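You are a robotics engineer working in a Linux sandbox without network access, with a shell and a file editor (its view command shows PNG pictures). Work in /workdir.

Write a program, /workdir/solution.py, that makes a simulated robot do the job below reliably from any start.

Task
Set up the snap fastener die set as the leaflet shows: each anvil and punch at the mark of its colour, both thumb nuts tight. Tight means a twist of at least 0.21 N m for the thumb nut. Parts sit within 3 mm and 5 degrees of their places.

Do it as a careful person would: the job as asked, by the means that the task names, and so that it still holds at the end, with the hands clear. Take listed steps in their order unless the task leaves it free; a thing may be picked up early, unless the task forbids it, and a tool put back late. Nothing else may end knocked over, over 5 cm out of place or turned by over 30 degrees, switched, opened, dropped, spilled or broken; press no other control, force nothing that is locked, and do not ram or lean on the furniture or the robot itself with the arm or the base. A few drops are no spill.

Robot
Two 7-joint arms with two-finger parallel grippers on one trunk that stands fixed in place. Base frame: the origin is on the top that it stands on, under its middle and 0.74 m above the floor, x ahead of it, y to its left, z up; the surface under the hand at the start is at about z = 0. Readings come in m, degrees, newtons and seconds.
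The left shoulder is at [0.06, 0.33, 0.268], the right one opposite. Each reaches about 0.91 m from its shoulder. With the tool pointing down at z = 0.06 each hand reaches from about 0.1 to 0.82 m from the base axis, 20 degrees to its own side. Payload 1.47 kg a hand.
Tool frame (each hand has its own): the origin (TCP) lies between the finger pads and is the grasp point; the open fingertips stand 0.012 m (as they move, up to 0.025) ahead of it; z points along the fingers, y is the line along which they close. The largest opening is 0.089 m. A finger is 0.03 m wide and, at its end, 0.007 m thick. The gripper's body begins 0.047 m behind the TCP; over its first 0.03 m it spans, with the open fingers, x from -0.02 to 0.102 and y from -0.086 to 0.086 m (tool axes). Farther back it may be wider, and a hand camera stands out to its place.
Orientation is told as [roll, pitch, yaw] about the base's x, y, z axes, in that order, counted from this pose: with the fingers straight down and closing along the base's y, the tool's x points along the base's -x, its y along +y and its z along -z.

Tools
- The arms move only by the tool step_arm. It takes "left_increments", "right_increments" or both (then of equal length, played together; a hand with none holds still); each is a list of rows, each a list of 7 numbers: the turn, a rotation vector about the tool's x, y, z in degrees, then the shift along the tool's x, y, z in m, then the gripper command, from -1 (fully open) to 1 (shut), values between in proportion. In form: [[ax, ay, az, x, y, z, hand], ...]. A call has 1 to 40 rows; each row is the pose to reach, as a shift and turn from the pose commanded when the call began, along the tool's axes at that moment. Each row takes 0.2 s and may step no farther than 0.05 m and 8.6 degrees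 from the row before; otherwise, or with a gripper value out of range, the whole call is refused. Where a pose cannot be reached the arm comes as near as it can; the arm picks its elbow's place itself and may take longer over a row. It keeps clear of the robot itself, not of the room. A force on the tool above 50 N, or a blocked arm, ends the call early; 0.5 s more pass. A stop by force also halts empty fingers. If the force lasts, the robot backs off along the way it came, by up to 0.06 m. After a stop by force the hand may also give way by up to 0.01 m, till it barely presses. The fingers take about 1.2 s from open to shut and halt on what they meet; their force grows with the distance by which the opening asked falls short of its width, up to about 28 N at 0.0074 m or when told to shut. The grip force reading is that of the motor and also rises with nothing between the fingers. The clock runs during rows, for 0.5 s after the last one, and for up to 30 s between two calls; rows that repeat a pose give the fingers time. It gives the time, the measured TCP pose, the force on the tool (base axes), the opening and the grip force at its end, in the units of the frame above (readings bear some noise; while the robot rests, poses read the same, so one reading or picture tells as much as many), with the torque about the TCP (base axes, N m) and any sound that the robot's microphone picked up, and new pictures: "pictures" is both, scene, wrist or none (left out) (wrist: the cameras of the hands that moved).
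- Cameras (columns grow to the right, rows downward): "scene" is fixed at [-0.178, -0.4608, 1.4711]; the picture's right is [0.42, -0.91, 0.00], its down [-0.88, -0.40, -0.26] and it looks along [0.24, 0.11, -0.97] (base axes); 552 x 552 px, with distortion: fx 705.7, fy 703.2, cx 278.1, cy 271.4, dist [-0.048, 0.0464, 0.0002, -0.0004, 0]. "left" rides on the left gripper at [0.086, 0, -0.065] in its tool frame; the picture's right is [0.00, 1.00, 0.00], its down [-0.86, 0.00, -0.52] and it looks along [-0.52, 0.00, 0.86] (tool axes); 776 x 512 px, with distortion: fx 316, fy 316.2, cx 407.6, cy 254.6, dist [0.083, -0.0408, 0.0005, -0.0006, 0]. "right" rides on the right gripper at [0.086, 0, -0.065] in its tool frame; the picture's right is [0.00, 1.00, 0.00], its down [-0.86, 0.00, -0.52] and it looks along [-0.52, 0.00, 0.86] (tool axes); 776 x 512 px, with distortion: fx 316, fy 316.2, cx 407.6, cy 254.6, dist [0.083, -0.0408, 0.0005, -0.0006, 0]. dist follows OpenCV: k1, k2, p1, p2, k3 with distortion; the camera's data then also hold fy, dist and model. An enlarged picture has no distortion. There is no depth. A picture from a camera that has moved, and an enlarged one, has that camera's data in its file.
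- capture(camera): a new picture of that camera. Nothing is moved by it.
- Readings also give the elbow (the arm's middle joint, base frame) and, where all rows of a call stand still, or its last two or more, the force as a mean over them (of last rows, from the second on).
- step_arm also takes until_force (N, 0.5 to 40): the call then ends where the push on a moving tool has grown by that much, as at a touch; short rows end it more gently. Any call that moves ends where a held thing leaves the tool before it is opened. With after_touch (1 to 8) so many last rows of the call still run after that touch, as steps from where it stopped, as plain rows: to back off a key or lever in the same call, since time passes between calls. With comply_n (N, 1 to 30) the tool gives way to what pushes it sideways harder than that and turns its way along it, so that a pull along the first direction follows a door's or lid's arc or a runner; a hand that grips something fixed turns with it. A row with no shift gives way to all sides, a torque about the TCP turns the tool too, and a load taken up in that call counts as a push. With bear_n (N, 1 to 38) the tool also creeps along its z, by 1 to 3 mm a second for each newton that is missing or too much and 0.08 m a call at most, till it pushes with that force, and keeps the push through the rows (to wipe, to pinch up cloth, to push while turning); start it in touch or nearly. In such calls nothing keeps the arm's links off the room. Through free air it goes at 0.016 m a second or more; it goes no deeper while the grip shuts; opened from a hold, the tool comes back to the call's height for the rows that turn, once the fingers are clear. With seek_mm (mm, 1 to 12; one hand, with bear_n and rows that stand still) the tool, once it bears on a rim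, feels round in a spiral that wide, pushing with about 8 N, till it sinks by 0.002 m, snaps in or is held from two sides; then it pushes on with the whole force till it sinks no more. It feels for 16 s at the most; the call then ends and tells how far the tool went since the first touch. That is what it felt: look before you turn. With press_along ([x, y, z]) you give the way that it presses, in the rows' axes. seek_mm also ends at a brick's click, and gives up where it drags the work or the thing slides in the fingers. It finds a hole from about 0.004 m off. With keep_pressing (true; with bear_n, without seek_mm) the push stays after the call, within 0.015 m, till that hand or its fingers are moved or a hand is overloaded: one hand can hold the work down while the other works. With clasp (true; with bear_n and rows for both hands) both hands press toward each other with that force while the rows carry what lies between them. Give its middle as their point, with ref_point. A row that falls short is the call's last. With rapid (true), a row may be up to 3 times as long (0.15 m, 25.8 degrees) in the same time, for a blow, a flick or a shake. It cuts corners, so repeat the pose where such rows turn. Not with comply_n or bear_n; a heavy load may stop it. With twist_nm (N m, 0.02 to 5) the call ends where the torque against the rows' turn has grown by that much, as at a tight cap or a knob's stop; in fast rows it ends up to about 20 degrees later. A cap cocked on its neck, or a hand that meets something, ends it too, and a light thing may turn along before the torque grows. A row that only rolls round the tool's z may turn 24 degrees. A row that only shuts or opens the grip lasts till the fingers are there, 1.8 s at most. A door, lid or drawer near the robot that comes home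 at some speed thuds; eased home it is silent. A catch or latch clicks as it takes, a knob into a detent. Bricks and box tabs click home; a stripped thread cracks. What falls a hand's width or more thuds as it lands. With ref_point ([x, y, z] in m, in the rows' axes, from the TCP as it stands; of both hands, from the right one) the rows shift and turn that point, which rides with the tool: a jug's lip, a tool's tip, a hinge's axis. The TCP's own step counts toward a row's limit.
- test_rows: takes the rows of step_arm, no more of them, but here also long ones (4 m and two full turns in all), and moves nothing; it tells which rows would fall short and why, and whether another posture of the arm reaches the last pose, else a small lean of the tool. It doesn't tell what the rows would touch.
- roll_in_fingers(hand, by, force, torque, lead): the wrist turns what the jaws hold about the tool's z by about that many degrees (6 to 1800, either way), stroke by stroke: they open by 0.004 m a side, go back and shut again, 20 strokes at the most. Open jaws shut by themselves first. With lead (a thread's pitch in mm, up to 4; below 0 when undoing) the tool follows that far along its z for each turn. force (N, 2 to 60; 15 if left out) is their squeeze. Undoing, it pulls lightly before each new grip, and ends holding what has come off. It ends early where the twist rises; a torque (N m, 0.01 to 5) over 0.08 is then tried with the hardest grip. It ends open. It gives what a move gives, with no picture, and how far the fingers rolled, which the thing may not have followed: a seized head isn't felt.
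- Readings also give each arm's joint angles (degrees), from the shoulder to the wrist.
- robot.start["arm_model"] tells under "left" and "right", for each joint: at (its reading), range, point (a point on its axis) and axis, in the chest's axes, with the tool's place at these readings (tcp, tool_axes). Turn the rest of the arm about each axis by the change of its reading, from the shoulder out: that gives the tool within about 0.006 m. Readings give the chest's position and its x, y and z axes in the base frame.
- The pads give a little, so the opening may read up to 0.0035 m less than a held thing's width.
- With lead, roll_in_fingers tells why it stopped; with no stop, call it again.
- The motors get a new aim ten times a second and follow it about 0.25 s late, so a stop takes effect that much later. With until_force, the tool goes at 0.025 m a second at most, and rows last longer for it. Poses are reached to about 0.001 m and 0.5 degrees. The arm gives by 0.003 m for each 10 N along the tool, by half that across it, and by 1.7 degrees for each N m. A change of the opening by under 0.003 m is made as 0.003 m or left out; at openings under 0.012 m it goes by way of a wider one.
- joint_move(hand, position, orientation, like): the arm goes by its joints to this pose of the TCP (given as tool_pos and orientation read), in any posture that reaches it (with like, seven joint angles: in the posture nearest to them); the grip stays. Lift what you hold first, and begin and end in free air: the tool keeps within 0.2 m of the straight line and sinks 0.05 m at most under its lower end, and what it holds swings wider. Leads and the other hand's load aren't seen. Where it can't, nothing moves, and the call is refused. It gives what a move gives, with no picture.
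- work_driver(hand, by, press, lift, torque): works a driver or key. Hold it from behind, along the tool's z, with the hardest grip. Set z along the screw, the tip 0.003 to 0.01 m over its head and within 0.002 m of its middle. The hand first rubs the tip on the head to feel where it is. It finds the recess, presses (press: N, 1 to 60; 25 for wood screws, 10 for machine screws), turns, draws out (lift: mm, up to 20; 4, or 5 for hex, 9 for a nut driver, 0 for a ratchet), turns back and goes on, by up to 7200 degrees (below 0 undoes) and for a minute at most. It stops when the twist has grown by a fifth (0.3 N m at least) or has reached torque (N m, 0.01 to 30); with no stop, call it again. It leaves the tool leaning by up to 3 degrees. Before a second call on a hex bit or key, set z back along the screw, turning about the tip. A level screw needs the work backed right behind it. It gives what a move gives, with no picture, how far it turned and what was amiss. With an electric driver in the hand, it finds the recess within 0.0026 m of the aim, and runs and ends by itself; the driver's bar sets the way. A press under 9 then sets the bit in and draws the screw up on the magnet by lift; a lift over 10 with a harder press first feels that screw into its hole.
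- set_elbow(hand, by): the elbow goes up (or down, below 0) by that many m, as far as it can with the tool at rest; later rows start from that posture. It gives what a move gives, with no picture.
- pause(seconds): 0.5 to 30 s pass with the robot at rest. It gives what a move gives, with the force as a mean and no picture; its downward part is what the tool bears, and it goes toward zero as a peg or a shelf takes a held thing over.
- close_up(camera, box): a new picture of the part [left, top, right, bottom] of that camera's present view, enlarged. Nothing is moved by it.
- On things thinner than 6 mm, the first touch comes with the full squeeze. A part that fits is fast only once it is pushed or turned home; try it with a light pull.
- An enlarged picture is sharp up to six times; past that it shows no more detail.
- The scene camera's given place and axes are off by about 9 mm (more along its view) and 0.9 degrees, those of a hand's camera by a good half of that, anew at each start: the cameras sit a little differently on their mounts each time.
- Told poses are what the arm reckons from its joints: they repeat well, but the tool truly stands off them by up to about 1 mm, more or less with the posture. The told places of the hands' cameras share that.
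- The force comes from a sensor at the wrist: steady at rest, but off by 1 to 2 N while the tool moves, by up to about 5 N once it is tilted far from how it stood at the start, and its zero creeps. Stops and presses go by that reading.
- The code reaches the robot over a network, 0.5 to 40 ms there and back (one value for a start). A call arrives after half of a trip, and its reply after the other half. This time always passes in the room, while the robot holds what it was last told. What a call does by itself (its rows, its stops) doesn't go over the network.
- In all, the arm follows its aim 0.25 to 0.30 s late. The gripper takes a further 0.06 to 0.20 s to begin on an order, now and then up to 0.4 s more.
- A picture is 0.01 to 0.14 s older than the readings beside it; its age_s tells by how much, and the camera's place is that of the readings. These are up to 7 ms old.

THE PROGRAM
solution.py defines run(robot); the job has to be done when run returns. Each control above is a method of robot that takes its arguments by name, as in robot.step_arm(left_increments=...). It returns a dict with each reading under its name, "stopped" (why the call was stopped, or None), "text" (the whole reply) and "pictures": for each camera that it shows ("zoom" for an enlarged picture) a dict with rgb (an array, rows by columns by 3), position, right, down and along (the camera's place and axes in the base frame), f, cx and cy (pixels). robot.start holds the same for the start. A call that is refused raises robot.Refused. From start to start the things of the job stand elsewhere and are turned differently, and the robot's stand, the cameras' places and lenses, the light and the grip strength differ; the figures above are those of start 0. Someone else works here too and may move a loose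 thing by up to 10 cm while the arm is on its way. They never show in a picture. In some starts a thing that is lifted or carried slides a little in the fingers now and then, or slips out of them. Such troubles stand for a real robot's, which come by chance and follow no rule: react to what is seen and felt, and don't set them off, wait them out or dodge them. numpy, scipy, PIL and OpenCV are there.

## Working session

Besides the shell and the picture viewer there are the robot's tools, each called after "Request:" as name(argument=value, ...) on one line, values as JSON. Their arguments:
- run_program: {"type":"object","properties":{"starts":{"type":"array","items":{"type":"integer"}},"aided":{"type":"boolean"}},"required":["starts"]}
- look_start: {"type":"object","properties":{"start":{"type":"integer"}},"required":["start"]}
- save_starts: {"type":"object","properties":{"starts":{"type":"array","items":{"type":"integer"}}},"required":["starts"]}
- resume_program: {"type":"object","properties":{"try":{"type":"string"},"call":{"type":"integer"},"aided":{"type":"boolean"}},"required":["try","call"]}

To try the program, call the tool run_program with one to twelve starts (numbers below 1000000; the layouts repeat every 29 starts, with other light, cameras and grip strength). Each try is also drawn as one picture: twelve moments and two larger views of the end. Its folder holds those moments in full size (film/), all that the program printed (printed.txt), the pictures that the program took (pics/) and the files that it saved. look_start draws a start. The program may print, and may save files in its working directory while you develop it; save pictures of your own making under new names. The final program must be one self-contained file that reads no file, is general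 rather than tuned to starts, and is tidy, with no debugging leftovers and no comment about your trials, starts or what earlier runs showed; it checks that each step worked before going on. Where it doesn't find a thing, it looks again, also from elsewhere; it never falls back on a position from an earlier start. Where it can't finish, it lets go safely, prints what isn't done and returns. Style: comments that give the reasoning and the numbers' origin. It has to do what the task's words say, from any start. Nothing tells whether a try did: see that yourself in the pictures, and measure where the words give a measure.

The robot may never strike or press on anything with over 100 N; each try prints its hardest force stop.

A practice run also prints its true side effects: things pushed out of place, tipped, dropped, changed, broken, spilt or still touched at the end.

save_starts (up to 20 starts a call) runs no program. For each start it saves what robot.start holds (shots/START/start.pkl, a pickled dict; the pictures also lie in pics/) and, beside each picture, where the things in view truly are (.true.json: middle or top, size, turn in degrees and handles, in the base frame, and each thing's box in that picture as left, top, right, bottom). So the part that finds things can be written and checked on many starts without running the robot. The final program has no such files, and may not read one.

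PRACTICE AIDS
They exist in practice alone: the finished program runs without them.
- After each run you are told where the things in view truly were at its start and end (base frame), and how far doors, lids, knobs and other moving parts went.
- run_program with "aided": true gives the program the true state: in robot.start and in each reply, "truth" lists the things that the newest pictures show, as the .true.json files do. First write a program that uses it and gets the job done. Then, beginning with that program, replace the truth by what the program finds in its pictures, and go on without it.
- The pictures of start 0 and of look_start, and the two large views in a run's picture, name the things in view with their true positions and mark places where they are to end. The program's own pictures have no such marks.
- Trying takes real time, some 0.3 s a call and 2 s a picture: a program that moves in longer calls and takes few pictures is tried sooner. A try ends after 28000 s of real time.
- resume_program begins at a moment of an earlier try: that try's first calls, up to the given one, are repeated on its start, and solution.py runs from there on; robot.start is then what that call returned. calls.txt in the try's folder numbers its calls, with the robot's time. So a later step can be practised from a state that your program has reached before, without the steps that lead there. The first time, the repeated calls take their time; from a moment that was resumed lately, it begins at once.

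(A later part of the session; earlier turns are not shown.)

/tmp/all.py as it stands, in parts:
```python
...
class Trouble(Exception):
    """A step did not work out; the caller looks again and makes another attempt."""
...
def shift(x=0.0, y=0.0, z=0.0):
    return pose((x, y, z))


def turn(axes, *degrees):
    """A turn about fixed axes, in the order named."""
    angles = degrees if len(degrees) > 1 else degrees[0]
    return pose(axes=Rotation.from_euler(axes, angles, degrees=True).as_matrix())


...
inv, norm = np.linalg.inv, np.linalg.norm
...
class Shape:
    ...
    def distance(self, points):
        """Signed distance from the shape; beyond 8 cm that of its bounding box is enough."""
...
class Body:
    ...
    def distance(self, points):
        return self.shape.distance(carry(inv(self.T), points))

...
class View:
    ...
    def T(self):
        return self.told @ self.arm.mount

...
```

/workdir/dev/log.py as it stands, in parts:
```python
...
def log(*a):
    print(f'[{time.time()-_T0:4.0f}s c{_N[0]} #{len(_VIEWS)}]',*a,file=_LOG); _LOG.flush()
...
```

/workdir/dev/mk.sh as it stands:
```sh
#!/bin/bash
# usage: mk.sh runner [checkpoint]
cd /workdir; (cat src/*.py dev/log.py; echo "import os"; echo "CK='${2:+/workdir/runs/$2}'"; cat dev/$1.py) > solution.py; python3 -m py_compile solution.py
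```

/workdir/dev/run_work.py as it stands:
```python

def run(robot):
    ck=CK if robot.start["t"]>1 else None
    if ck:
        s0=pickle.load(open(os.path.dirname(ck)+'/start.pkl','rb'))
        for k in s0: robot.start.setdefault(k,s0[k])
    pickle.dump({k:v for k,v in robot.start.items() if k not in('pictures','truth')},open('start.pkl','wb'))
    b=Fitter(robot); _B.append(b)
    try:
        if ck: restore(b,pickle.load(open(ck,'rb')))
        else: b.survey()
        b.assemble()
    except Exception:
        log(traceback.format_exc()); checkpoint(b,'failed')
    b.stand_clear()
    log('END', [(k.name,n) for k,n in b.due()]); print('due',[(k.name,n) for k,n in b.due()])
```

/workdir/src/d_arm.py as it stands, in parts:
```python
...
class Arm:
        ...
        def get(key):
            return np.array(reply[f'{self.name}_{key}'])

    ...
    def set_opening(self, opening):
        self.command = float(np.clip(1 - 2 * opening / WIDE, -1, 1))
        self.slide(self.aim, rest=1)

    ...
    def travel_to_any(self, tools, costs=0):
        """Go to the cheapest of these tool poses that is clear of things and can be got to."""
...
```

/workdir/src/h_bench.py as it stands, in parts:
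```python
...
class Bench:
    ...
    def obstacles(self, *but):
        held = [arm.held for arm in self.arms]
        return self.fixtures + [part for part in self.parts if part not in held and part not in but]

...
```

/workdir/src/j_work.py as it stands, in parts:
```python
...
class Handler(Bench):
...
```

```bash
cd /workdir; for r in 026_start12 026_start17; do echo "## $r"; grep -E "TEST DROP|pick (white|yellow)|best fit|shove|gone|seated (white|yellow fin)|handover (white|yellow)" runs/$r/log.txt | sed -n '/TEST DROP/,$p' | sed -E 's/^\[ *([0-9]+)s c([0-9]+) #[0-9]+\]/\1 c\2/; s/ +/ /g; s/\[\(.*//' | cut -c1-105; done
```

```text
## 026_start12
227 c131 !! TEST DROP green anvil [0.23 0.38 0.16] 30
440 c283 pick white cloth fence left direct cost 75 slant 0 width 16 gap 0.007 lean 0 
445 c290 !! TEST DROP white cloth fence [0.33 0.04 0.1 ] 0
456 c298 best fit white 0.95 3 [ 0.02 -0.44 0.34 330.88 40.23 20.45]
474 c307 !! TEST DROP black pillar spacer [ 0.3 -0.06 0.17] 0
515 c338 pick white guide plate left direct cost 21 slant 0 width 36 gap 0.007 lean 0 
522 c345 !! TEST DROP white guide plate [ 0.36 -0.06 0.14] 0
542 c363 best fit white 0.94 5 [ 0. 0. -4.21 448.42 -53.45 -0.07]
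550 c367 best fit white 0.88 1 [ 0. -0. -4.16 449.23 -53.73 0.27]
555 c371 pick white guide plate right direct cost 21 slant 0 width 36 gap 0.007 lean 0 
580 c392 seated white guide plate 0.92 [-0.05 -0.58 0.13 0.22 0.43 0.14] True
588 c395 pick yellow thumb nut right direct cost 109 slant 20 width 30 gap 0.007 lean 20 
595 c402 !! TEST DROP yellow thumb nut [ 0.3 -0.07 0.15] 20
611 c412 pick yellow thumb nut right direct cost 44 slant 0 width 30 gap 0.007 lean 0 
617 c419 !! TEST DROP yellow thumb nut [ 0.29 -0.21 0.15] 0
639 c435 pick yellow thumb nut right None cost 11 slant 0 width 30 gap 0.007 lean 0 
834 c449 pick yellow thumb nut right direct cost 48 slant 0 width 30 gap 0.007 lean 0 
853 c469 pick yellow thumb nut right None cost 11 slant 0 width 30 gap 0.007 lean 0 
1018 c496 !! TEST DROP orange urethane spring [ 0.18 -0.14 0.15] 10
1153 c597 !! TEST DROP green punch [0.4 0.27 0.15] 21
1374 c739 pick yellow finger guard left direct cost 15 slant 0 width 5 gap 0.007 lean 0 
1380 c746 !! TEST DROP yellow finger guard [0.42 0.39 0.19] 0
1396 c762 best fit yellow 0.71 2 [ -0. -0. 0.07 419.26 389.84 4.96]
1404 c766 best fit yellow 0.5 1 [ -0. -0. 0.19 419.73 390.02 4.55]
1424 c766 best fit yellow 0.93 319 [ -0.02 -6.81 0.15 426.17 390.28 4.31]
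1439 c770 best fit yellow 0.75 1 [ 0.06 -6.44 0.04 425.84 390.03 4.8 ]
1445 c773 pick yellow finger guard left direct cost 78 slant 0 width 5 gap 0.007 lean 6 
1466 c796 seated yellow finger guard 0.84 [0.17 0.02 0.01 0.17 0.35 0.6 ] True
## 026_start17
214 c124 !! TEST DROP green anvil [0.26 0.41 0.16] 20
375 c233 pick white cloth fence right direct cost 75 slant 0 width 16 gap 0.007 lean 0 
381 c240 !! TEST DROP white cloth fence [0.33 0.04 0.1 ] 0
393 c248 best fit white 0.86 3 [ -0.3 -0.51 -0.1 331.13 38.97 20.89]
409 c257 !! TEST DROP black pillar spacer [ 0.29 -0.06 0.17] 0
451 c288 pick white guide plate right direct cost 21 slant 0 width 36 gap 0.007 lean 0 
458 c295 !! TEST DROP white guide plate [ 0.37 -0.22 0.15] 0
469 c305 best fit white 0.85 5 [ -0. -0. -5.79 403.18 -215.65 -0.29]
478 c309 best fit white 0.84 1 [ -0. -0. -5.87 402.54 -215.75 0.23]
481 c311 pick white guide plate right direct cost 21 slant 0 width 36 gap 0.007 lean 0 
502 c333 seated white guide plate 0.78 [-0.14 -0.87 -0.12 0.23 0.22 -0.49] True
511 c335 pick yellow thumb nut right direct cost 160 slant 30 width 30 gap 0.007 lean 30 
517 c342 !! TEST DROP yellow thumb nut [ 0.29 -0.06 0.15] 30
560 c365 pick yellow thumb nut left direct cost 241 slant 60 width 30 gap 0.007 lean 30 
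567 c372 !! TEST DROP yellow thumb nut [ 0.25 -0.12 0.15] 30
605 c394 pick yellow thumb nut left direct cost 233 slant 60 width 30 gap 0.007 lean 29 
637 c418 pick yellow thumb nut left direct cost 103 slant 20 width 30 gap 0.007 lean 20 
661 c440 pick yellow thumb nut left None cost 16 slant 0 width 30 gap 0.007 lean 0 
796 c454 pick yellow thumb nut left None cost 48 slant 0 width 30 gap 0.007 lean 0 
954 c476 !! TEST DROP orange urethane spring [ 0.31 -0.16 0.14] 2
1167 c597 !! TEST DROP green punch [0.41 0.19 0.15] 30
1448 c715 pick yellow finger guard left direct cost 15 slant 0 width 5 gap 0.007 lean 0 
1455 c723 !! TEST DROP yellow finger guard [0.25 0.04 0.2 ] 0
1472 c735 best fit yellow 0.82 4 [-16.21 -0.07 0.15 251.13 26.96 39.14]
1480 c737 pick yellow finger guard left direct cost 78 slant 20 width 5 gap 0.007 lean 4 
1498 c757 seated yellow finger guard 0.84 [-0.14 -0.08 0.08 0.29 0.74 0.65] True
```

```bash
cd /workdir/dev; cat > run_tip.py <<'EOF'

_TIP={'cloth fence':[85],'guide plate':[120],'finger guard':[60],'thumb nut':[130,130]}
_insert=Handler.insert
def insert(self,arm,number):
    p=arm.held
    if _TIP.get(p.kind.name):
        roll=_TIP[p.kind.name].pop()
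        places=[np.array([x,self.shoe.T[1,3]+y,0.01]) for x in (0.2,0.26,0.32,0.38) for y in np.arange(-0.45,0.46,0.05)]
        places=sorted(places,key=lambda q:-min(min(b.distance(q[None])[0] for b in self.obstacles()),0.12)+0.05*norm(q-arm.chain.shoulder))[:3]
        for less in (0,15,30):
            tools=np.array([shift(*q[:2],z)@turn('z',yaw)@turn('y',s*(roll-less))@shift(*-p.kind.middle)@inv(arm.grasp) for q in places for z in (0.08,0.11,0.14) for yaw in range(0,360,45) for s in (-1,1)])
            try: arm.travel_to_any(tools,1500*tools[:,2,3])
            except NoWay: continue
            log('!! TEST DROP',p,arm.T[:3,3],roll-less)
            arm.set_opening(arm.width+0.03); arm.set_opening(0)
            raise Trouble('test drop')
    return _insert(self,arm,number)
Handler.insert=insert
EOF
cat run_work.py >> run_tip.py; cd ..; dev/mk.sh run_tip
```

```text
(no output)
```

Request:
run_program(starts=[14,18], aided=true)

```text
start 14: the program ran to its end; ended at 1975 s after 934 calls; force stops 0; side effects: none; picture: runs/027_start14/film.png
truly, at the start (base frame, m): anvil middle [0.296, 0.087, 0.013], turned 36.0 degrees; punch middle [0.411, -0.071, 0.01], turned -157.0 degrees; urethane spring middle [0.466, -0.145, 0.01], turned 91.0 degrees; anvil middle [0.242, -0.008, 0.013], turned -4.0 degrees; punch middle [0.452, 0.068, 0.01], turned -14.0 degrees; urethane spring middle [0.429, -0.619, 0.01], turned 127.0 degrees; anvil middle [0.339, 0.261, 0.013], turned 150.0 degrees; punch middle [0.361, 0.118, 0.032], turned 132.0 degrees; urethane spring middle [0.129, -0.429, 0.01], turned 145.0 degrees; cloth fence middle [0.13, 0.034, 0.008], turned -105.0 degrees; guide plate middle [0.373, -0.531, 0.01], turned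 2.0 degrees; pillar spacer middle [0.376, -0.15, 0.02], turned -92.0 degrees; pillar spacer middle [0.416, -0.337, 0.02], turned 112.0 degrees; finger guard middle [0.425, 0.19, 0.035], turned -90.0 degrees; thumb nut middle [0.298, -0.401, 0.009], turned -23.0 degrees; thumb nut middle [0.347, -0.664, 0.009], turned 135.0 degrees
truly, at the end (base frame, m): anvil middle [0.295, -0.115, 0.021], turned 4.0 degrees; punch middle [0.295, -0.115, 0.078], turned -126.0 degrees; urethane spring middle [0.295, -0.205, 0.084], turned 59.0 degrees; anvil middle [0.295, -0.16, 0.021], turned -141.0 degrees; punch middle [0.295, -0.159, 0.078], turned -23.0 degrees; urethane spring middle [0.296, -0.115, 0.084], turned -115.0 degrees; anvil middle [0.295, -0.205, 0.021], turned 89.0 degrees; punch middle [0.295, -0.205, 0.078], turned 113.0 degrees; urethane spring middle [0.295, -0.159, 0.084], turned 161.0 degrees; cloth fence middle [0.331, -0.16, 0.028], turned -90.0 degrees; guide plate middle [0.295, -0.16, 0.07], turned 90.0 degrees; pillar spacer middle [0.295, -0.26, 0.04], turned -107.0 degrees; pillar spacer middle [0.295, -0.06, 0.04], turned 157.0 degrees; finger guard middle [0.166, 0.294, 0.003], turned -93.0 degrees; thumb nut middle [0.295, -0.06, 0.083], turned -172.0 degrees; thumb nut middle [0.295, -0.26, 0.083], turned 68.0 degrees
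The blue anvil: the fingers missed it.
The white cloth fence: test drop.
The white guide plate: test drop.
The yellow thumb nut: test drop.
The yellow thumb nut: test drop.
The yellow finger guard: test drop.
The yellow finger guard: there is no way to grip it.
The yellow finger guard: there is no way to grip it.
The yellow finger guard: there is no way to grip it.
The yellow finger guard: there is no way to grip it.
The yellow finger guard: there is no way to grip it.
The yellow finger guard: there is no way to grip it.
The yellow finger guard: there is no way to grip it.
The yellow finger guard: there is no way to grip it.
The yellow finger guard: there is no way to grip it.
The yellow finger guard: there is no way to grip it.
The yellow finger guard: there is no way to grip it.
due [('finger guard', 0)]

start 18: the program ran to its end; ended at 1142 s after 677 calls; force stops 0; side effects: none; picture: runs/027_start18/film.png
truly, at the start (base frame, m): anvil middle [0.109, 0.208, 0.013], turned 172.0 degrees; punch middle [0.34, 0.177, 0.01], turned 104.0 degrees; urethane spring middle [0.427, 0.058, 0.01], turned 124.0 degrees; anvil middle [0.173, 0.255, 0.013], turned 46.0 degrees; punch middle [0.297, 0.397, 0.01], turned -21.0 degrees; urethane spring middle [0.16, 0.073, 0.01], turned 138.0 degrees; anvil middle [0.242, 0.441, 0.013], turned -179.0 degrees; punch middle [0.335, 0.31, 0.038], turned -90.0 degrees; urethane spring middle [0.137, -0.228, 0.01], turned 158.0 degrees; cloth fence middle [0.207, 0.151, 0.008], turned -94.0 degrees; guide plate middle [0.438, -0.205, 0.01], turned -95.0 degrees; pillar spacer middle [0.071, -0.211, 0.02], turned 125.0 degrees; pillar spacer middle [0.377, -0.12, 0.02], turned 140.0 degrees;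 finger guard middle [0.425, 0.39, 0.035], turned -90.0 degrees; thumb nut middle [0.314, -0.284, 0.009], turned 155.0 degrees; thumb nut middle [0.255, -0.355, 0.009], turned 121.0 degrees
truly, at the end (base frame, m): anvil middle [0.295, 0.085, 0.021], turned -127.0 degrees; punch middle [0.34, 0.177, 0.01], turned 104.0 degrees; urethane spring middle [0.427, 0.058, 0.01], turned 124.0 degrees; anvil middle [0.295, 0.04, 0.021], turned 105.0 degrees; punch middle [0.297, 0.397, 0.01], turned -21.0 degrees; urethane spring middle [0.16, 0.073, 0.01], turned 138.0 degrees; anvil middle [0.295, -0.005, 0.021], turned 19.0 degrees; punch middle [0.335, 0.31, 0.038], turned -90.0 degrees; urethane spring middle [0.137, -0.228, 0.01], turned 158.0 degrees; cloth fence middle [0.331, 0.04, 0.028], turned 90.0 degrees; guide plate middle [0.295, 0.04, 0.07], turned -90.0 degrees; pillar spacer middle [0.295, 0.14, 0.04], turned 6.0 degrees; pillar spacer middle [0.295, -0.06, 0.04], turned 156.0 degrees; finger guard middle [0.425, 0.39, 0.035], turned -90.0 degrees; thumb nut middle [0.295, 0.14, 0.09], turned 91.0 degrees
The green anvil: it has slipped out.
The white cloth fence: test drop.
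The white guide plate: test drop.
The yellow thumb nut: test drop.
The yellow thumb nut: the fingers missed it.
The yellow thumb nut: test drop.
due [('thumb nut', 0), ('thumb nut', 1), ('urethane spring', 0), ('urethane spring', 1), ('urethane spring', 2), ('punch', 0), ('punch', 1), ('punch', 2), ('finger guard', 0)]
```

```bash
cd /workdir; f(){ sed -E 's/^\[ *([0-9]+)s c([0-9]+) #([0-9]+)\]/\1 c\2 #\3/; s/ +/ /g; s/\[\([0-9].*//' | cut -c1-125; }; echo "## 14"; grep -E "TEST DROP|pick (white|yellow)|best fit|identify yellow|shove|gone|seated (white|yellow fin)|handover (white|yellow)" runs/027_start14/log.txt | sed -n '/TEST DROP/,$p' | head -32 | f;  echo "## 18"; grep -E "TEST DROP|TROUBLE|pick (white|yellow)|best fit|identify yellow|examine|shove|gone|seated (white|yellow)|handover (white|yellow)|Stuck" runs/027_start18/log.txt | sed -n '/TEST DROP/,$p' | f
```

```text
## 14
418 c267 #76 !! TEST DROP white cloth fence [ 0.2 -0.39 0.08] 85
436 c282 #78 best fit white 0.86 1 [ 0.1 0.11 -151.56 143.79 -628.6 -0.48]
439 c284 #78 pick white cloth fence right direct cost 117 slant 10 width 16 gap 0.007 lean 10 
459 c305 #83 seated white cloth fence 0.81 [ 0.01 -0.4 0.04 0.56 0.39 1.03] True
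537 c347 #91 pick white guide plate right direct cost 21 slant 0 width 36 gap 0.007 lean 0 
551 c357 #92 !! TEST DROP white guide plate [ 0.21 -0.55 0.14] 105
572 c372 #94 best fit white 0.92 1 [ 0.29 -0.02 -89.25 390.33 -520. -0.13]
574 c374 #94 pick white guide plate right direct cost 22 slant 0 width 36 gap 0.007 lean 0 
600 c396 #99 seated white guide plate 0.71 [ 0.01 -0.38 0.17 0.21 1.07 0.38] True
605 c398 #99 pick yellow thumb nut right direct cost 57 slant 10 width 30 gap 0.007 lean 10 
617 c408 #100 !! TEST DROP yellow thumb nut [ 0.21 -0.55 0.13] 115
635 c426 #105 identify yellow [('thumb nut', 0.71, 180), ('thumb nut', 0.7, 180), ('thumb nut', 0.69, 180), ('thumb nut', 0.6
639 c428 #105 pick yellow thumb nut right direct cost 12 slant 0 width 30 gap 0.007 lean 0 
653 c438 #106 !! TEST DROP yellow thumb nut [ 0.22 -0.56 0.14] 100
670 c454 #111 identify yellow [('thumb nut', 0.69, 179), ('thumb nut', 0.68, 179), ('thumb nut', 0.68, 179), ('thumb nut', 0.
674 c456 #111 pick yellow thumb nut right handover cost 377 slant 180 width 20 gap 0.007 lean 0 
691 c473 #114 handover yellow thumb nut at [ 0.34 -0.12 0.19] leans 89.99999999999999 90.05476124951392 cost 59.9665066303763
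722 c503 #118 pick yellow thumb nut right handover cost 377 slant 180 width 20 gap 0.007 lean 0 
743 c520 #121 handover yellow thumb nut at [ 0.34 -0.12 0.19] leans 89.99999999999999 90.05293495021932 cost 48.3969412378351
771 c548 #125 pick yellow thumb nut left None cost 8 slant 0 width 30 gap 0.007 lean 0 
959 c564 #127 pick yellow thumb nut left None cost 8 slant 0 width 30 gap 0.007 lean 0 
1363 c719 #153 pick yellow finger guard left direct cost 15 slant 0 width 5 gap 0.007 lean 0 
1373 c728 #154 !! TEST DROP yellow finger guard [0.21 0.29 0.09] 60
1400 c749 #159 best fit yellow 0.41 3 [ 0. 0. 175.71 177.38 282.84 5.01]
1435 c749 #159 best fit yellow 0.48 575 [ -7.9 -14.16 -5.37 220.96 282.36 10.74]
1472 c766 #166 best fit yellow 0.27 4 [ 0. -0. 176.31 222.25 275.04 5.07]
1527 c766 #166 best fit yellow 0.7 774 [ 4.48 92.01 -3.32 175.81 282.55 -0.27]
1548 c771 #168 best fit yellow 0.89 1 [ 3.55 88.92 -3.9 175.47 282.5 1.84]
1566 c782 #172 best fit yellow 0.89 1 [ 3.6 88.8 -3.87 175.65 282.61 2.23]
1582 c788 #172 shove ['yellow finger guard'] right cost 104 [0.25 0.21 0.03] [0.23 0.23 0.03] 0.0
1601 c802 #176 best fit yellow 0.86 1 [ 5.8 88.9 -6.09 165.36 304.94 1.69]
1620 c813 #180 best fit yellow 0.81 1 [ 5.65 88.87 -6.18 165.41 304.98 2.07]
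## 18
420 c241 #71 !! TEST DROP white cloth fence [ 0.37 -0.39 0.08] 85
421 c243 #71 TROUBLE white cloth fence test drop ~~~~~~~~~~~^^^^^^^^^^^^^
432 c253 #73 best fit white 0.51 1 [ 0. 0. -101.62 368.87 -413.59 0.07]
436 c253 #73 best fit white 0.81 64 [ -69.46 85.26 54.51 366.39 -422.96 12.07]
446 c257 #75 best fit white 0.85 4 [ 61.15 -75.1 60.27 370.93 -405.86 8.26]
485 c259 #75 pick white cloth fence right handover cost 439 slant 90 width 16 gap 0.007 lean 10 
503 c276 #78 handover white cloth fence at [ 0.34 -0.12 0.13] leans 45.0 44.9042293205079 cost 77.99690519077623
528 c301 #83 seated white cloth fence 0.89 [-0.19 -0.44 -0.16 -0.28 0.14 0.25] True
619 c352 #91 pick white guide plate right direct cost 21 slant 0 width 36 gap 0.007 lean 0 
631 c362 #92 !! TEST DROP white guide plate [ 0.21 -0.17 0.13] 105
634 c364 #92 TROUBLE white guide plate test drop ~~~~~~~~~~~^^^^^^^^^^^^^
658 c377 #94 best fit white 0.9 1 [ 0.58 0.3 -139.73 419.68 -258.96 -0.21]
661 c379 #94 pick white guide plate right direct cost 24 slant 0 width 36 gap 0.007 lean 1 
688 c402 #99 seated white guide plate 0.92 [-0.01 -0.43 -0.14 -0.07 0.09 0.06] True
694 c405 #99 pick yellow thumb nut right direct cost 46 slant 0 width 30 gap 0.007 lean 0 
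705 c415 #100 !! TEST DROP yellow thumb nut [ 0.37 -0.42 0.14] 100
707 c417 #100 TROUBLE yellow thumb nut test drop ~~~~~~~~~~~^^^^^^^^^^^^^
724 c430 #102 identify yellow [('thumb nut', 0.79, 2), ('thumb nut', 0.78, 2), ('thumb nut', 0.77, 2), ('thumb nut', 0.77, 2)
724 c430 #102 examine yellow [ 0.39 -0.2 0.01] [array([ 0.39, -0.2 , 0.01])] yellow thumb nut
729 c432 #102 pick yellow thumb nut right direct cost 12 slant 0 width 30 gap 0.007 lean 0 
733 c437 #103 TROUBLE yellow thumb nut the fingers missed it ~~~~~~~~~~^^^^^^^^^^^^^^^^^^^^^^
741 c443 #105 identify yellow [('thumb nut', 0.0, 0), ('thumb nut', -0.04, 18), ('thumb nut', -0.04, 18), ('thumb nut', -0.04
741 c443 #105 examine yellow [ 0.39 -0.2 0.01] [] None
757 c455 #110 identify yellow [('thumb nut', 0.79, 1), ('thumb nut', 0.79, 1), ('thumb nut', 0.77, 1), ('thumb nut', 0.77, 1)
757 c455 #110 examine yellow [ 0.44 -0.23 0.01] [array([ 0.44, -0.23, 0.01])] yellow thumb nut
763 c457 #110 pick yellow thumb nut right direct cost 30 slant 0 width 30 gap 0.007 lean 0 
775 c467 #111 !! TEST DROP yellow thumb nut [ 0.38 -0.39 0.13] 100
777 c469 #111 TROUBLE yellow thumb nut test drop ~~~~~~~~~~~^^^^^^^^^^^^^
806 c483 #115 identify yellow [('thumb nut', 0.13, 39), ('thumb nut', 0.13, 39), ('thumb nut', 0.03, 14), ('thumb nut', 0.03,
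806 c483 #115 examine yellow [-0.07 -0.18 0.01] [] None
832 c506 #124 identify yellow [('thumb nut', -0.09, 49), ('thumb nut', -0.1, 70), ('thumb nut', -0.11, 70), ('thumb nut', -0.
832 c506 #124 examine yellow [0.28 0.03 0.11] [] None
842 c512 #126 identify yellow [('thumb nut', 0.07, 64), ('thumb nut', 0.07, 63), ('thumb nut', 0.05, 59), ('thumb nut', 0.05,
842 c512 #126 examine yellow [0.02 0.64 0.01] [] None
850 c516 #128 identify yellow [('thumb nut', 0.45, 101), ('thumb nut', 0.22, 83), ('thumb nut', 0.22, 107), ('thumb nut', 0.2
850 c516 #128 examine yellow [0.43 0.44 0.03] [] None
858 c520 #130 identify yellow [('thumb nut', 0.16, 74), ('thumb nut', 0.05, 112), ('thumb nut', 0.0, 99), ('thumb nut', -0.02
858 c520 #130 examine yellow [0.14 0.65 0.01] [] None
865 c524 #132 identify yellow [('thumb nut', 0.06, 59), ('thumb nut', 0.01, 88), ('thumb nut', 0.0, 87), ('thumb nut', -0.01,
865 c524 #132 examine yellow [0.16 0.64 0.01] [] None
872 c527 #132 pick yellow thumb nut right direct cost 103 slant 20 width 30 gap 0.007 lean 20 
889 c545 #136 seated yellow thumb nut 0.93 [-0.15 -0.22 -0. -0.5 0.76 -0.33] True
914 c570 #145 identify yellow [('thumb nut', -0.18, 116), ('thumb nut', -0.19, 63), ('thumb nut', -0.19, 67), ('thumb nut', -
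914 c570 #145 examine yellow [ 0.5 -0.01 0.12] [] None
922 c577 #147 identify yellow [('thumb nut', 0.15, 71), ('thumb nut', 0.13, 70), ('thumb nut', 0.09, 70), ('thumb nut', 0.04,
922 c577 #147 examine yellow [0.01 0.65 0.01] [] None
928 c581 #149 identify yellow [('thumb nut', 0.06, 88), ('thumb nut', 0.05, 39), ('thumb nut', 0.05, 98), ('thumb nut', 0.03,
928 c581 #149 examine yellow [0.03 0.65 0.01] [] None
935 c585 #151 identify yellow [('thumb nut', 0.22, 134), ('thumb nut', 0.22, 78), ('thumb nut', 0.22, 62), ('thumb nut', 0.22
935 c585 #151 examine yellow [0.43 0.44 0.03] [] None
960 c607 #160 identify yellow [('thumb nut', -0.19, 63), ('thumb nut', -0.19, 65), ('thumb nut', -0.21, 108), ('thumb nut', -
960 c607 #160 examine yellow [0.28 0.06 0.11] [] None
988 c633 #169 identify yellow [('thumb nut', -0.07, 76), ('thumb nut', -0.1, 66), ('thumb nut', -0.17, 101), ('thumb nut', -0
988 c633 #169 examine yellow [0.32 0.14 0.13] [] None
1012 c654 #178 identify yellow [('thumb nut', -0.16, 69), ('thumb nut', -0.17, 49), ('thumb nut', -0.18, 53), ('thumb nut', -
1012 c654 #178 examine yellow [0.51 0.02 0.12] [] None
1020 c660 #180 identify yellow [('thumb nut', 0.07, 27), ('thumb nut', 0.07, 35), ('thumb nut', 0.05, 111), ('thumb nut', -0.
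1020 c660 #180 examine yellow [0.24 0.64 0.01] [] None
1027 c664 #182 identify yellow [('thumb nut', -0.01, 71), ('thumb nut', -0.03, 67), ('thumb nut', -0.03, 71), ('thumb nut', -
1027 c664 #182 examine yellow [-0.02 0.66 0.01] [] None
1033 c668 #184 identify yellow [('thumb nut', 0.07, 90), ('thumb nut', 0.04, 65), ('thumb nut', 0.03, 30), ('thumb nut', -0.0
1033 c668 #184 examine yellow [-0.01 0.69 0.01] [] None
1039 c672 #186 identify yellow [('thumb nut', 0.16, 70), ('thumb nut', 0.06, 90), ('thumb nut', 0.06, 74), ('thumb nut', 0.05
1039 c672 #186 examine yellow [0.01 0.65 0.01] [] None
1046 c676 #188 identify yellow [('thumb nut', -0.09, 51), ('thumb nut', -0.2, 78), ('thumb nut', -0.2, 67), ('thumb nut', -0.
1046 c676 #188 examine yellow [0.19 0.65 0.02] [] None
 raise Stuck(f'the {colour} {kind.name} is nowhere to be seen')
<run_path>.Stuck: the yellow thumb nut is nowhere to be seen
```

View /workdir/runs/027_start18/film/11_1142s.png

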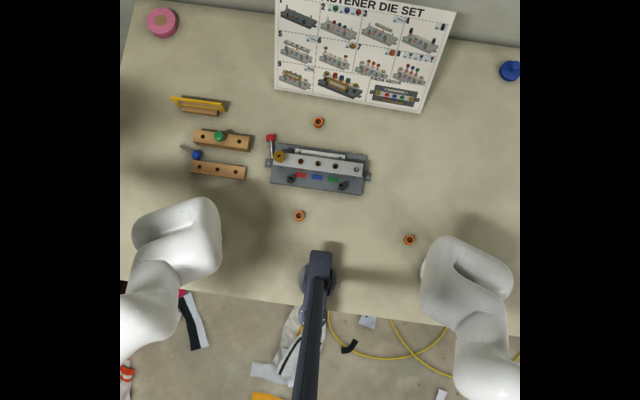

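```bash
cd /workdir && ls && wc -l src/*.py && cat dev/mk.sh && cat src/l_main.py && ls runs | tail -20
```

```text
__pycache__
allt.json
dev
pics
runs
shots
solution.py
src
src_bak23
start0
view
   251 src/a_geom.py
   138 src/b_models.py
   130 src/c_kin.py
   251 src/d_arm.py
   184 src/e_view.py
    42 src/f_shoe.py
   197 src/g_find.py
   262 src/h_bench.py
   239 src/i_grip.py
   361 src/j_work.py
   122 src/k_job.py
    14 src/l_main.py
  2191 total
#!/bin/bash
# usage: mk.sh runner [checkpoint]
cd /workdir; (cat src/*.py dev/log.py; echo "import os"; echo "CK='${2:+/workdir/runs/$2}'"; cat dev/$1.py) > solution.py; python3 -m py_compile solution.py


def run(robot):
    fitter = Fitter(robot)
    try:
        fitter.survey()
        fitter.assemble()
    except (Stuck, Trouble) as failure:
        print(f'Giving up: {failure}.')
    finally:
        fitter.stand_clear()
        undone = collections.Counter(kind.name for kind, _ in fitter.due())
        print('Not done: ' + ', '.join(f'{count} x {name}' for name, count in undone.items()) if undone
              else 'The die set is set up.')
022_start6
022_start7
022_start8
023_start11
023_start12
023_start13
023_start14
023_start15
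023_start16
024_start1
024_start17
024_start18
024_start19
024_start3
024_start9
025_start9
026_start12
026_start17
027_start14
027_start18
```

```bash
cd /workdir && cat src/i_grip.py
```

```text
# ---------------------------------------------------------------------------------------------
# Choosing grips. Costs are on one scale with the arm's degrees of joint travel: 100 is a real
# drawback. Every choice is checked against the hand's shape and the things around.
# ---------------------------------------------------------------------------------------------

APPROACH = 0.06                 # the last stretch to a grip runs this far along the fingers
GAPS = (7 * MM, 3.5 * MM)       # room between each pad and the part: usual, and in a narrow place
TIP_ROOM = 0.7 * MM             # between the fingertips and the table
HANDOVER_COST, ASIDE_COST = 260, 520

# tool: the tool's pose in the part's frame. slant: degrees off coming straight down on its top.
Grip = collections.namedtuple('Grip', 'cost tool width slant')


def back(tools, by=APPROACH):
    return tools @ shift(z=-by)


def lean(tools):
    """Degrees by which the fingers are off pointing straight down."""
    return angle(tools[..., :3, 2], -UP)


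def pinches(kind):
    """The pairs of faces that the pads can press on, as (frame midway between them, extent along
    the frame's z, width, slants to try). A fallen bar can also be taken by its top and bottom."""
    slants = range(-170, 181, 10) if kind.is_round else range(-30, 31, 10)
    upside_down = range(150, 211, 10) if kind is PLATE else []
    for low, high, width in kind.zones:
        frame = pose((low + high) / 2 * UP, [[0, 1, 0], [1, 0, 0], [0, 0, -1]])
        yield frame, high - low, width, [*slants, *upside_down]
    if kind in (FENCE, GUARD):
        half_width, _, height = kind.shape.high
        yield pose(height / 2 * UP, [[0, 0, 1], [1, 0, 0], [0, 1, 0]]), 2 * half_width, height, slants


@functools.cache
def grips(kind):
    """All sound ways to pinch a part across its length, cheapest first."""
    found = []
    for frame, extent, width, slants in pinches(kind):
        # Where the pads can touch: along a line on a round part, all over the side of a bar.
        xs = [0] if kind.is_round else np.arange(-0.06, 0.061, 0.004)
        patch = np.array([(x, 0, z) for x in xs for z in np.arange(-extent / 2, extent / 2 + 1e-6, 0.5 * MM)])
        tip, hand = fingertip(width), hand_shape(round(width / MM))
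        wider = carry(inv(frame), kind.shape.skin)
        wider = wider[np.abs(wider[:, 1]) > width / 2 + MM]
        asides = np.arange(-28, 29, 4) if kind.is_round else np.arange(-40, 41, 10)
        offsets = np.array([shift(aside * MM, 0, depth * MM - tip)
                            for aside in asides for depth in np.arange(-6, 25, 1.5)])
        for slant in slants:
            for tool in turn('y', slant) @ offsets:
                # A pad is 30 mm wide; what lies within 2.5 mm of its edges does not count, except
                # on a thing so thin that only the very tips can reach it.
                touch = carry(inv(tool), patch)
                on = ((np.abs(touch[:, 0]) < 0.0125) & (touch[:, 2] > -0.01)
                      & (touch[:, 2] < tip - (2.5 if extent > 7 * MM else 0.5) * MM))
                length = np.ptp(patch[on, 2]) if on.any() else 0
                if length < min(4 * MM, extent / 2):
                    continue
                # The hand has to pass the part's wider portions on its way in.
                way_in = inv([tool, back(tool, 0.012), back(tool, 0.03)])
                if len(wider) and hand.distance(carry(way_in, wider)).min() < 1.2 * MM:
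                    continue
                middle, tool = touch[on].mean(0), frame @ tool
                lever = norm(carry(tool, middle) - kind.middle) * (1 if kind.is_round else 2)
                cost = (12 * max(min(extent - 3 * MM, 0.012) - length, 0) + 4 * abs(middle[0])
                        + 8 * max(middle[2] + 6 * MM - tip, 0) + 1.5 * (tip - middle[2]) + lever) / MM
                # Held by its shank, a part should have its head on the camera's side.
                if kind.is_round and width < kind.zones[0, 2] and carry(inv(tool), kind.middle)[0] < 0:
                    cost += 50
                found.append(Grip(cost, tool, width, round(lean(tool))))
    return sorted(found, key=lambda grip: grip.cost)


def hand_gap(tools, opening, bodies):
    """For each tool pose, how far the hand stays from the bodies and the table. The fingertips
    and a few other points are tried first, since they rule out most of what does not fit."""
    skin = hand_shape(round(opening / MM)).skin
    gaps = np.ones(len(tools))
    for points in (skin[skin[:, 2] > skin[:, 2].max() - MM][::2], skin[::19], skin):
        if (left := gaps > 0).any():
            gaps[left] = clearance(bodies, carry(tools[left], points)).min(-1)
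    return gaps


def crowding(gaps):
    """Poses are known to about a millimetre: less room than that is none, 5 mm is plenty."""
    return np.where(gaps < 1.2 * MM, np.inf, 7 * (np.maximum(5 * MM - gaps, 0) / MM) ** 2)


def near(bodies, point, reach=0.22):
    return [body for body in bodies if body.distance(point[None]) < reach]


def settings(arm, kind, grip, seat, bodies):
    """The ways for an arm to let a part go at its seat from this grip, as (cost, tool, drop).
    Once it is well on its way in, it may slide down the rest by itself."""
    tools, found = seat @ kind.twins @ grip.tool, []
    tools, bodies = tools[(lean(tools) < 63) & (arm.chain.strain(tools) < np.inf)], near(bodies, seat[:3, 3])
    for drop in np.array([0, 0.15, 0.3, 0.45]) * kind.entry:
        raised = shift(z=drop) @ tools
        gaps = hand_gap(raised, grip.width + 2 * GAPS[1], bodies)
        costs = crowding(gaps + 0.7 * MM) + 150 * drop / kind.entry + 2.5 * lean(tools)
        costs += arm.chain.strain(tools)
        found += [(cost, tool, drop) for cost, tool in zip(costs, tools) if cost < np.inf]
        tools = tools[gaps < 3 * MM]
    return sorted(found, key=lambda setting: setting[0])


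def takeovers(kind, giver, spare=0.5 * MM):
    """The grips from straight above its top in which the other hand, open and shut, has this much
    to spare beside the giving one. They are tried from the deepest on, till one has plenty."""
    high = shift(z=1)                                   # away from the table
    holder = [Body(hand_shape(round((giver.width + 2 * gap) / MM)), high @ giver.tool)
              for gap in (0, GAPS[1])]
    twins, found = kind.twins[::2 if kind.is_round else 1], []
    for grip in grips(kind):
        if grip.slant == 0 and grip.width == kind.zones[0, 2] and not (kind.is_round and grip.tool[1, 3]):
            tools = twins @ grip.tool
            gaps = np.minimum(hand_gap(high @ tools, grip.width + 2 * GAPS[0], holder[:1]),
                              hand_gap(high @ tools, grip.width, holder))
            extras = crowding(gaps - spare)
            found += [grip._replace(cost=grip.cost + extra, tool=tool)
                      for extra, tool in zip(extras, tools) if extra < np.inf]
            if extras.min() < 10:
                break
    return sorted(found, key=lambda taker: taker.cost)


def end_grips(part):
    """Upright grips on the two ends of a round part that lies close along a wall. They may be
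    up to 18 degrees askew, which is well within the pads' friction."""
    ends = carry(part.T, [0 * UP, part.shape.high[2] * UP])
    width = norm(ends[1] - ends[0])
    if part.kind.is_round and abs(part.T[2, 2]) < 0.3:
        height = max(ends[:, 2].min() - 6 * MM, 1.6 * MM) + fingertip(width)
        for skew, half, aside in itertools.product(range(-18, 19, 6), (0, 180), range(-12, 13, 3)):
            tool = (level((*ends.mean(0)[:2], height), ends[1] - ends[0]) @ turn('z', skew + half)
                    @ DOWN @ shift(aside * MM))
            if np.abs(carry(inv(tool), ends)[:, 0]).max() < 0.0135:
                yield Grip(80 + 4 * abs(skew) + 4 * abs(aside), inv(part.T) @ tool, width, 90)


def pickings(arm, part, seat, bodies):
    """Ways for an arm to take a part up, as (cost, grip, gap, what follows): it goes to its seat
    directly, or by way of the other hand, or it is first set aside in the open. They come in
    lists of about equal cost, the cheapest first."""
    kind, around = part.kind, near(bodies, part.middle)
    choice = grips(kind) + list(end_grips(part))
    tools = part.T @ kind.twins[:, None] @ np.array([grip.tool for grip in choice])
    costs, widths, slants = (np.array([getattr(grip, field) for grip in choice])
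                             for field in ('cost', 'width', 'slant'))
    sideways = np.arange(len(choice)) < len(grips(kind))
    # The pads should stand upright, so that both reach equally far down the part.
    costs = costs + 2 * lean(tools) + 200 * np.abs(tools[..., 2, 1])
    costs += np.maximum(arm.chain.strain(tools), arm.chain.strain(back(tools)))
    lowest = tools[..., 2, 3] + fingertip(widths) * tools[..., 2, 2] - 0.016 * np.abs(tools[..., 2, 0])
    possible = (lean(tools) < 47) & (lowest > TIP_ROOM) & (costs < np.inf)
    possible[1:, ~sideways] = False
    routes = {'aside': (ASIDE_COST, lean(tools) < 25)}
    if seat is not None:
        routes.update(direct=(2.5 * slants, sideways & (slants <= 60)), handover=(HANDOVER_COST, sideways))
    rated = []
    for route, (extra, suits) in routes.items():
        at = np.nonzero(possible & suits)
        rated += zip((costs + extra)[at], *at, itertools.repeat(route))
    rated.sort()

    def seating(hand, grip):
        return min((cost for cost, _, _ in settings(hand, kind, grip, seat, bodies)), default=np.inf)

    @functools.cache
    def onward(number, route):
        grip = choice[number]
        if route == 'direct':
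            return seating(arm, grip) - 2.5 * grip.slant
        if route == 'handover':
            takers = takeovers(kind, grip, 2 * MM)
            return takers[0].cost + seating(arm.other, takers[0]) if takers else np.inf
        return 0

    # The table is known better than any thing, so the fingertips may come 3 mm closer to it.
    lift, waiting, settled = shift(z=3 * MM), [], set()
    around = [Body(body.shape, lift @ body.T) for body in around]

    def bearing(twin, number, route):
        """Grips that differ only by a shift are alike for the arm; one good one of them will do."""
        return np.round(tools[twin, number, :3, :3], 2).tobytes(), widths[number], route

    untried = (item for item in rated if bearing(*item[1:]) not in settled)
    for batch in itertools.chain(batches(untried, 100), [[]]):
        for width in {widths[number] for _, _, number, _ in batch}:
            some = [item for item in batch if widths[item[2]] == width]
            at = lift @ np.array([tools[twin, number] for _, twin, number, _ in some])
            extras = np.array([crowding(hand_gap(at, width + 2 * gap, around)) + extra
                               for gap, extra in zip(GAPS, (0, 45))])
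            for (cost, twin, number, route), extra, gap in zip(some, extras.min(0), extras.argmin(0)):
                key = bearing(twin, number, route)
                if extra < np.inf and onward(number, route) < np.inf and key not in settled:
                    grip = choice[number]._replace(tool=kind.twins[twin] @ choice[number].tool)
                    waiting.append((cost + extra + onward(number, route), grip, GAPS[gap], route, key))
        waiting.sort(key=lambda item: item[0])
        while waiting and (not batch or waiting[0][0] + 30 <= batch[-1][0]):
            alike = {}
            for *way, key in waiting:
                if way[0] < waiting[0][0] + 70 and len(alike) < 24:
                    alike.setdefault(key, way)
            settled.update(alike)
            waiting = [item for item in waiting if item[-1] not in settled]
            yield list(alike.values())


def shoves(group, bodies):
    """Ways to push parts that no grip fits out into the open with the shut fingers, as (cost,
    tool at the start, tool at the end). Parts slide along a wall that they graze."""
    points, hand = np.vstack([part.points for part in group]) + 2 * MM * UP, hand_shape(0)
    bodies = near(bodies, group[0].middle, 0.35)
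    leans = [np.eye(4), *(turn(axis, degrees) for axis in 'xy' for degrees in (-20, 20))]
    for heading in range(0, 360, 15):
        moves = np.arange(0, 0.13, 3 * MM)[:, None] * turn('z', heading)[:3, 0]
        room = np.min([body.distance(points + moves[:, None]).min(1) for body in bodies], 0)
        grazed = min(room[0], 0) - np.minimum.accumulate(np.minimum(room, 0))
        costs = (9000 * np.maximum(0.035 - room, 0) + 500 * norm(moves, axis=1) + 25000 * grazed
                 + np.where(grazed < 6 * MM, 0, np.inf))
        far = 7 + np.argmin(costs[7:])                                          # 2 cm at the least
        for tilt, yaw, aside in itertools.product(leans, range(0, 360, 90), (0, -8 * MM, 8 * MM)):
            tool = shift(*points.mean(0)) @ turn('z', heading) @ shift(y=aside) @ tilt @ turn('z', yaw) @ DOWN
            tool = shift(z=points[:, 2].min() - carry(tool, hand.skin)[:, 2].min()) @ tool
            behind = costs[far] < np.inf and np.argmax(
                Body(hand, tool).distance(points[::3] + moves[:, None]).min(1) > 4 * MM)
            if behind:
                path = np.array([pose(move - moves[behind]) @ tool for move in moves[:far + 2]])
                extra = crowding(hand_gap(np.r_[[back(path[0])], path[::3]], 0, bodies)).max()
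                if extra < np.inf:
                    extra += 2 * lean(tool) + 4000 * abs(aside) + 30 * (yaw % 180 == 0)     # best broadside
                    yield costs[far] + extra, path[0], path[-1]
```

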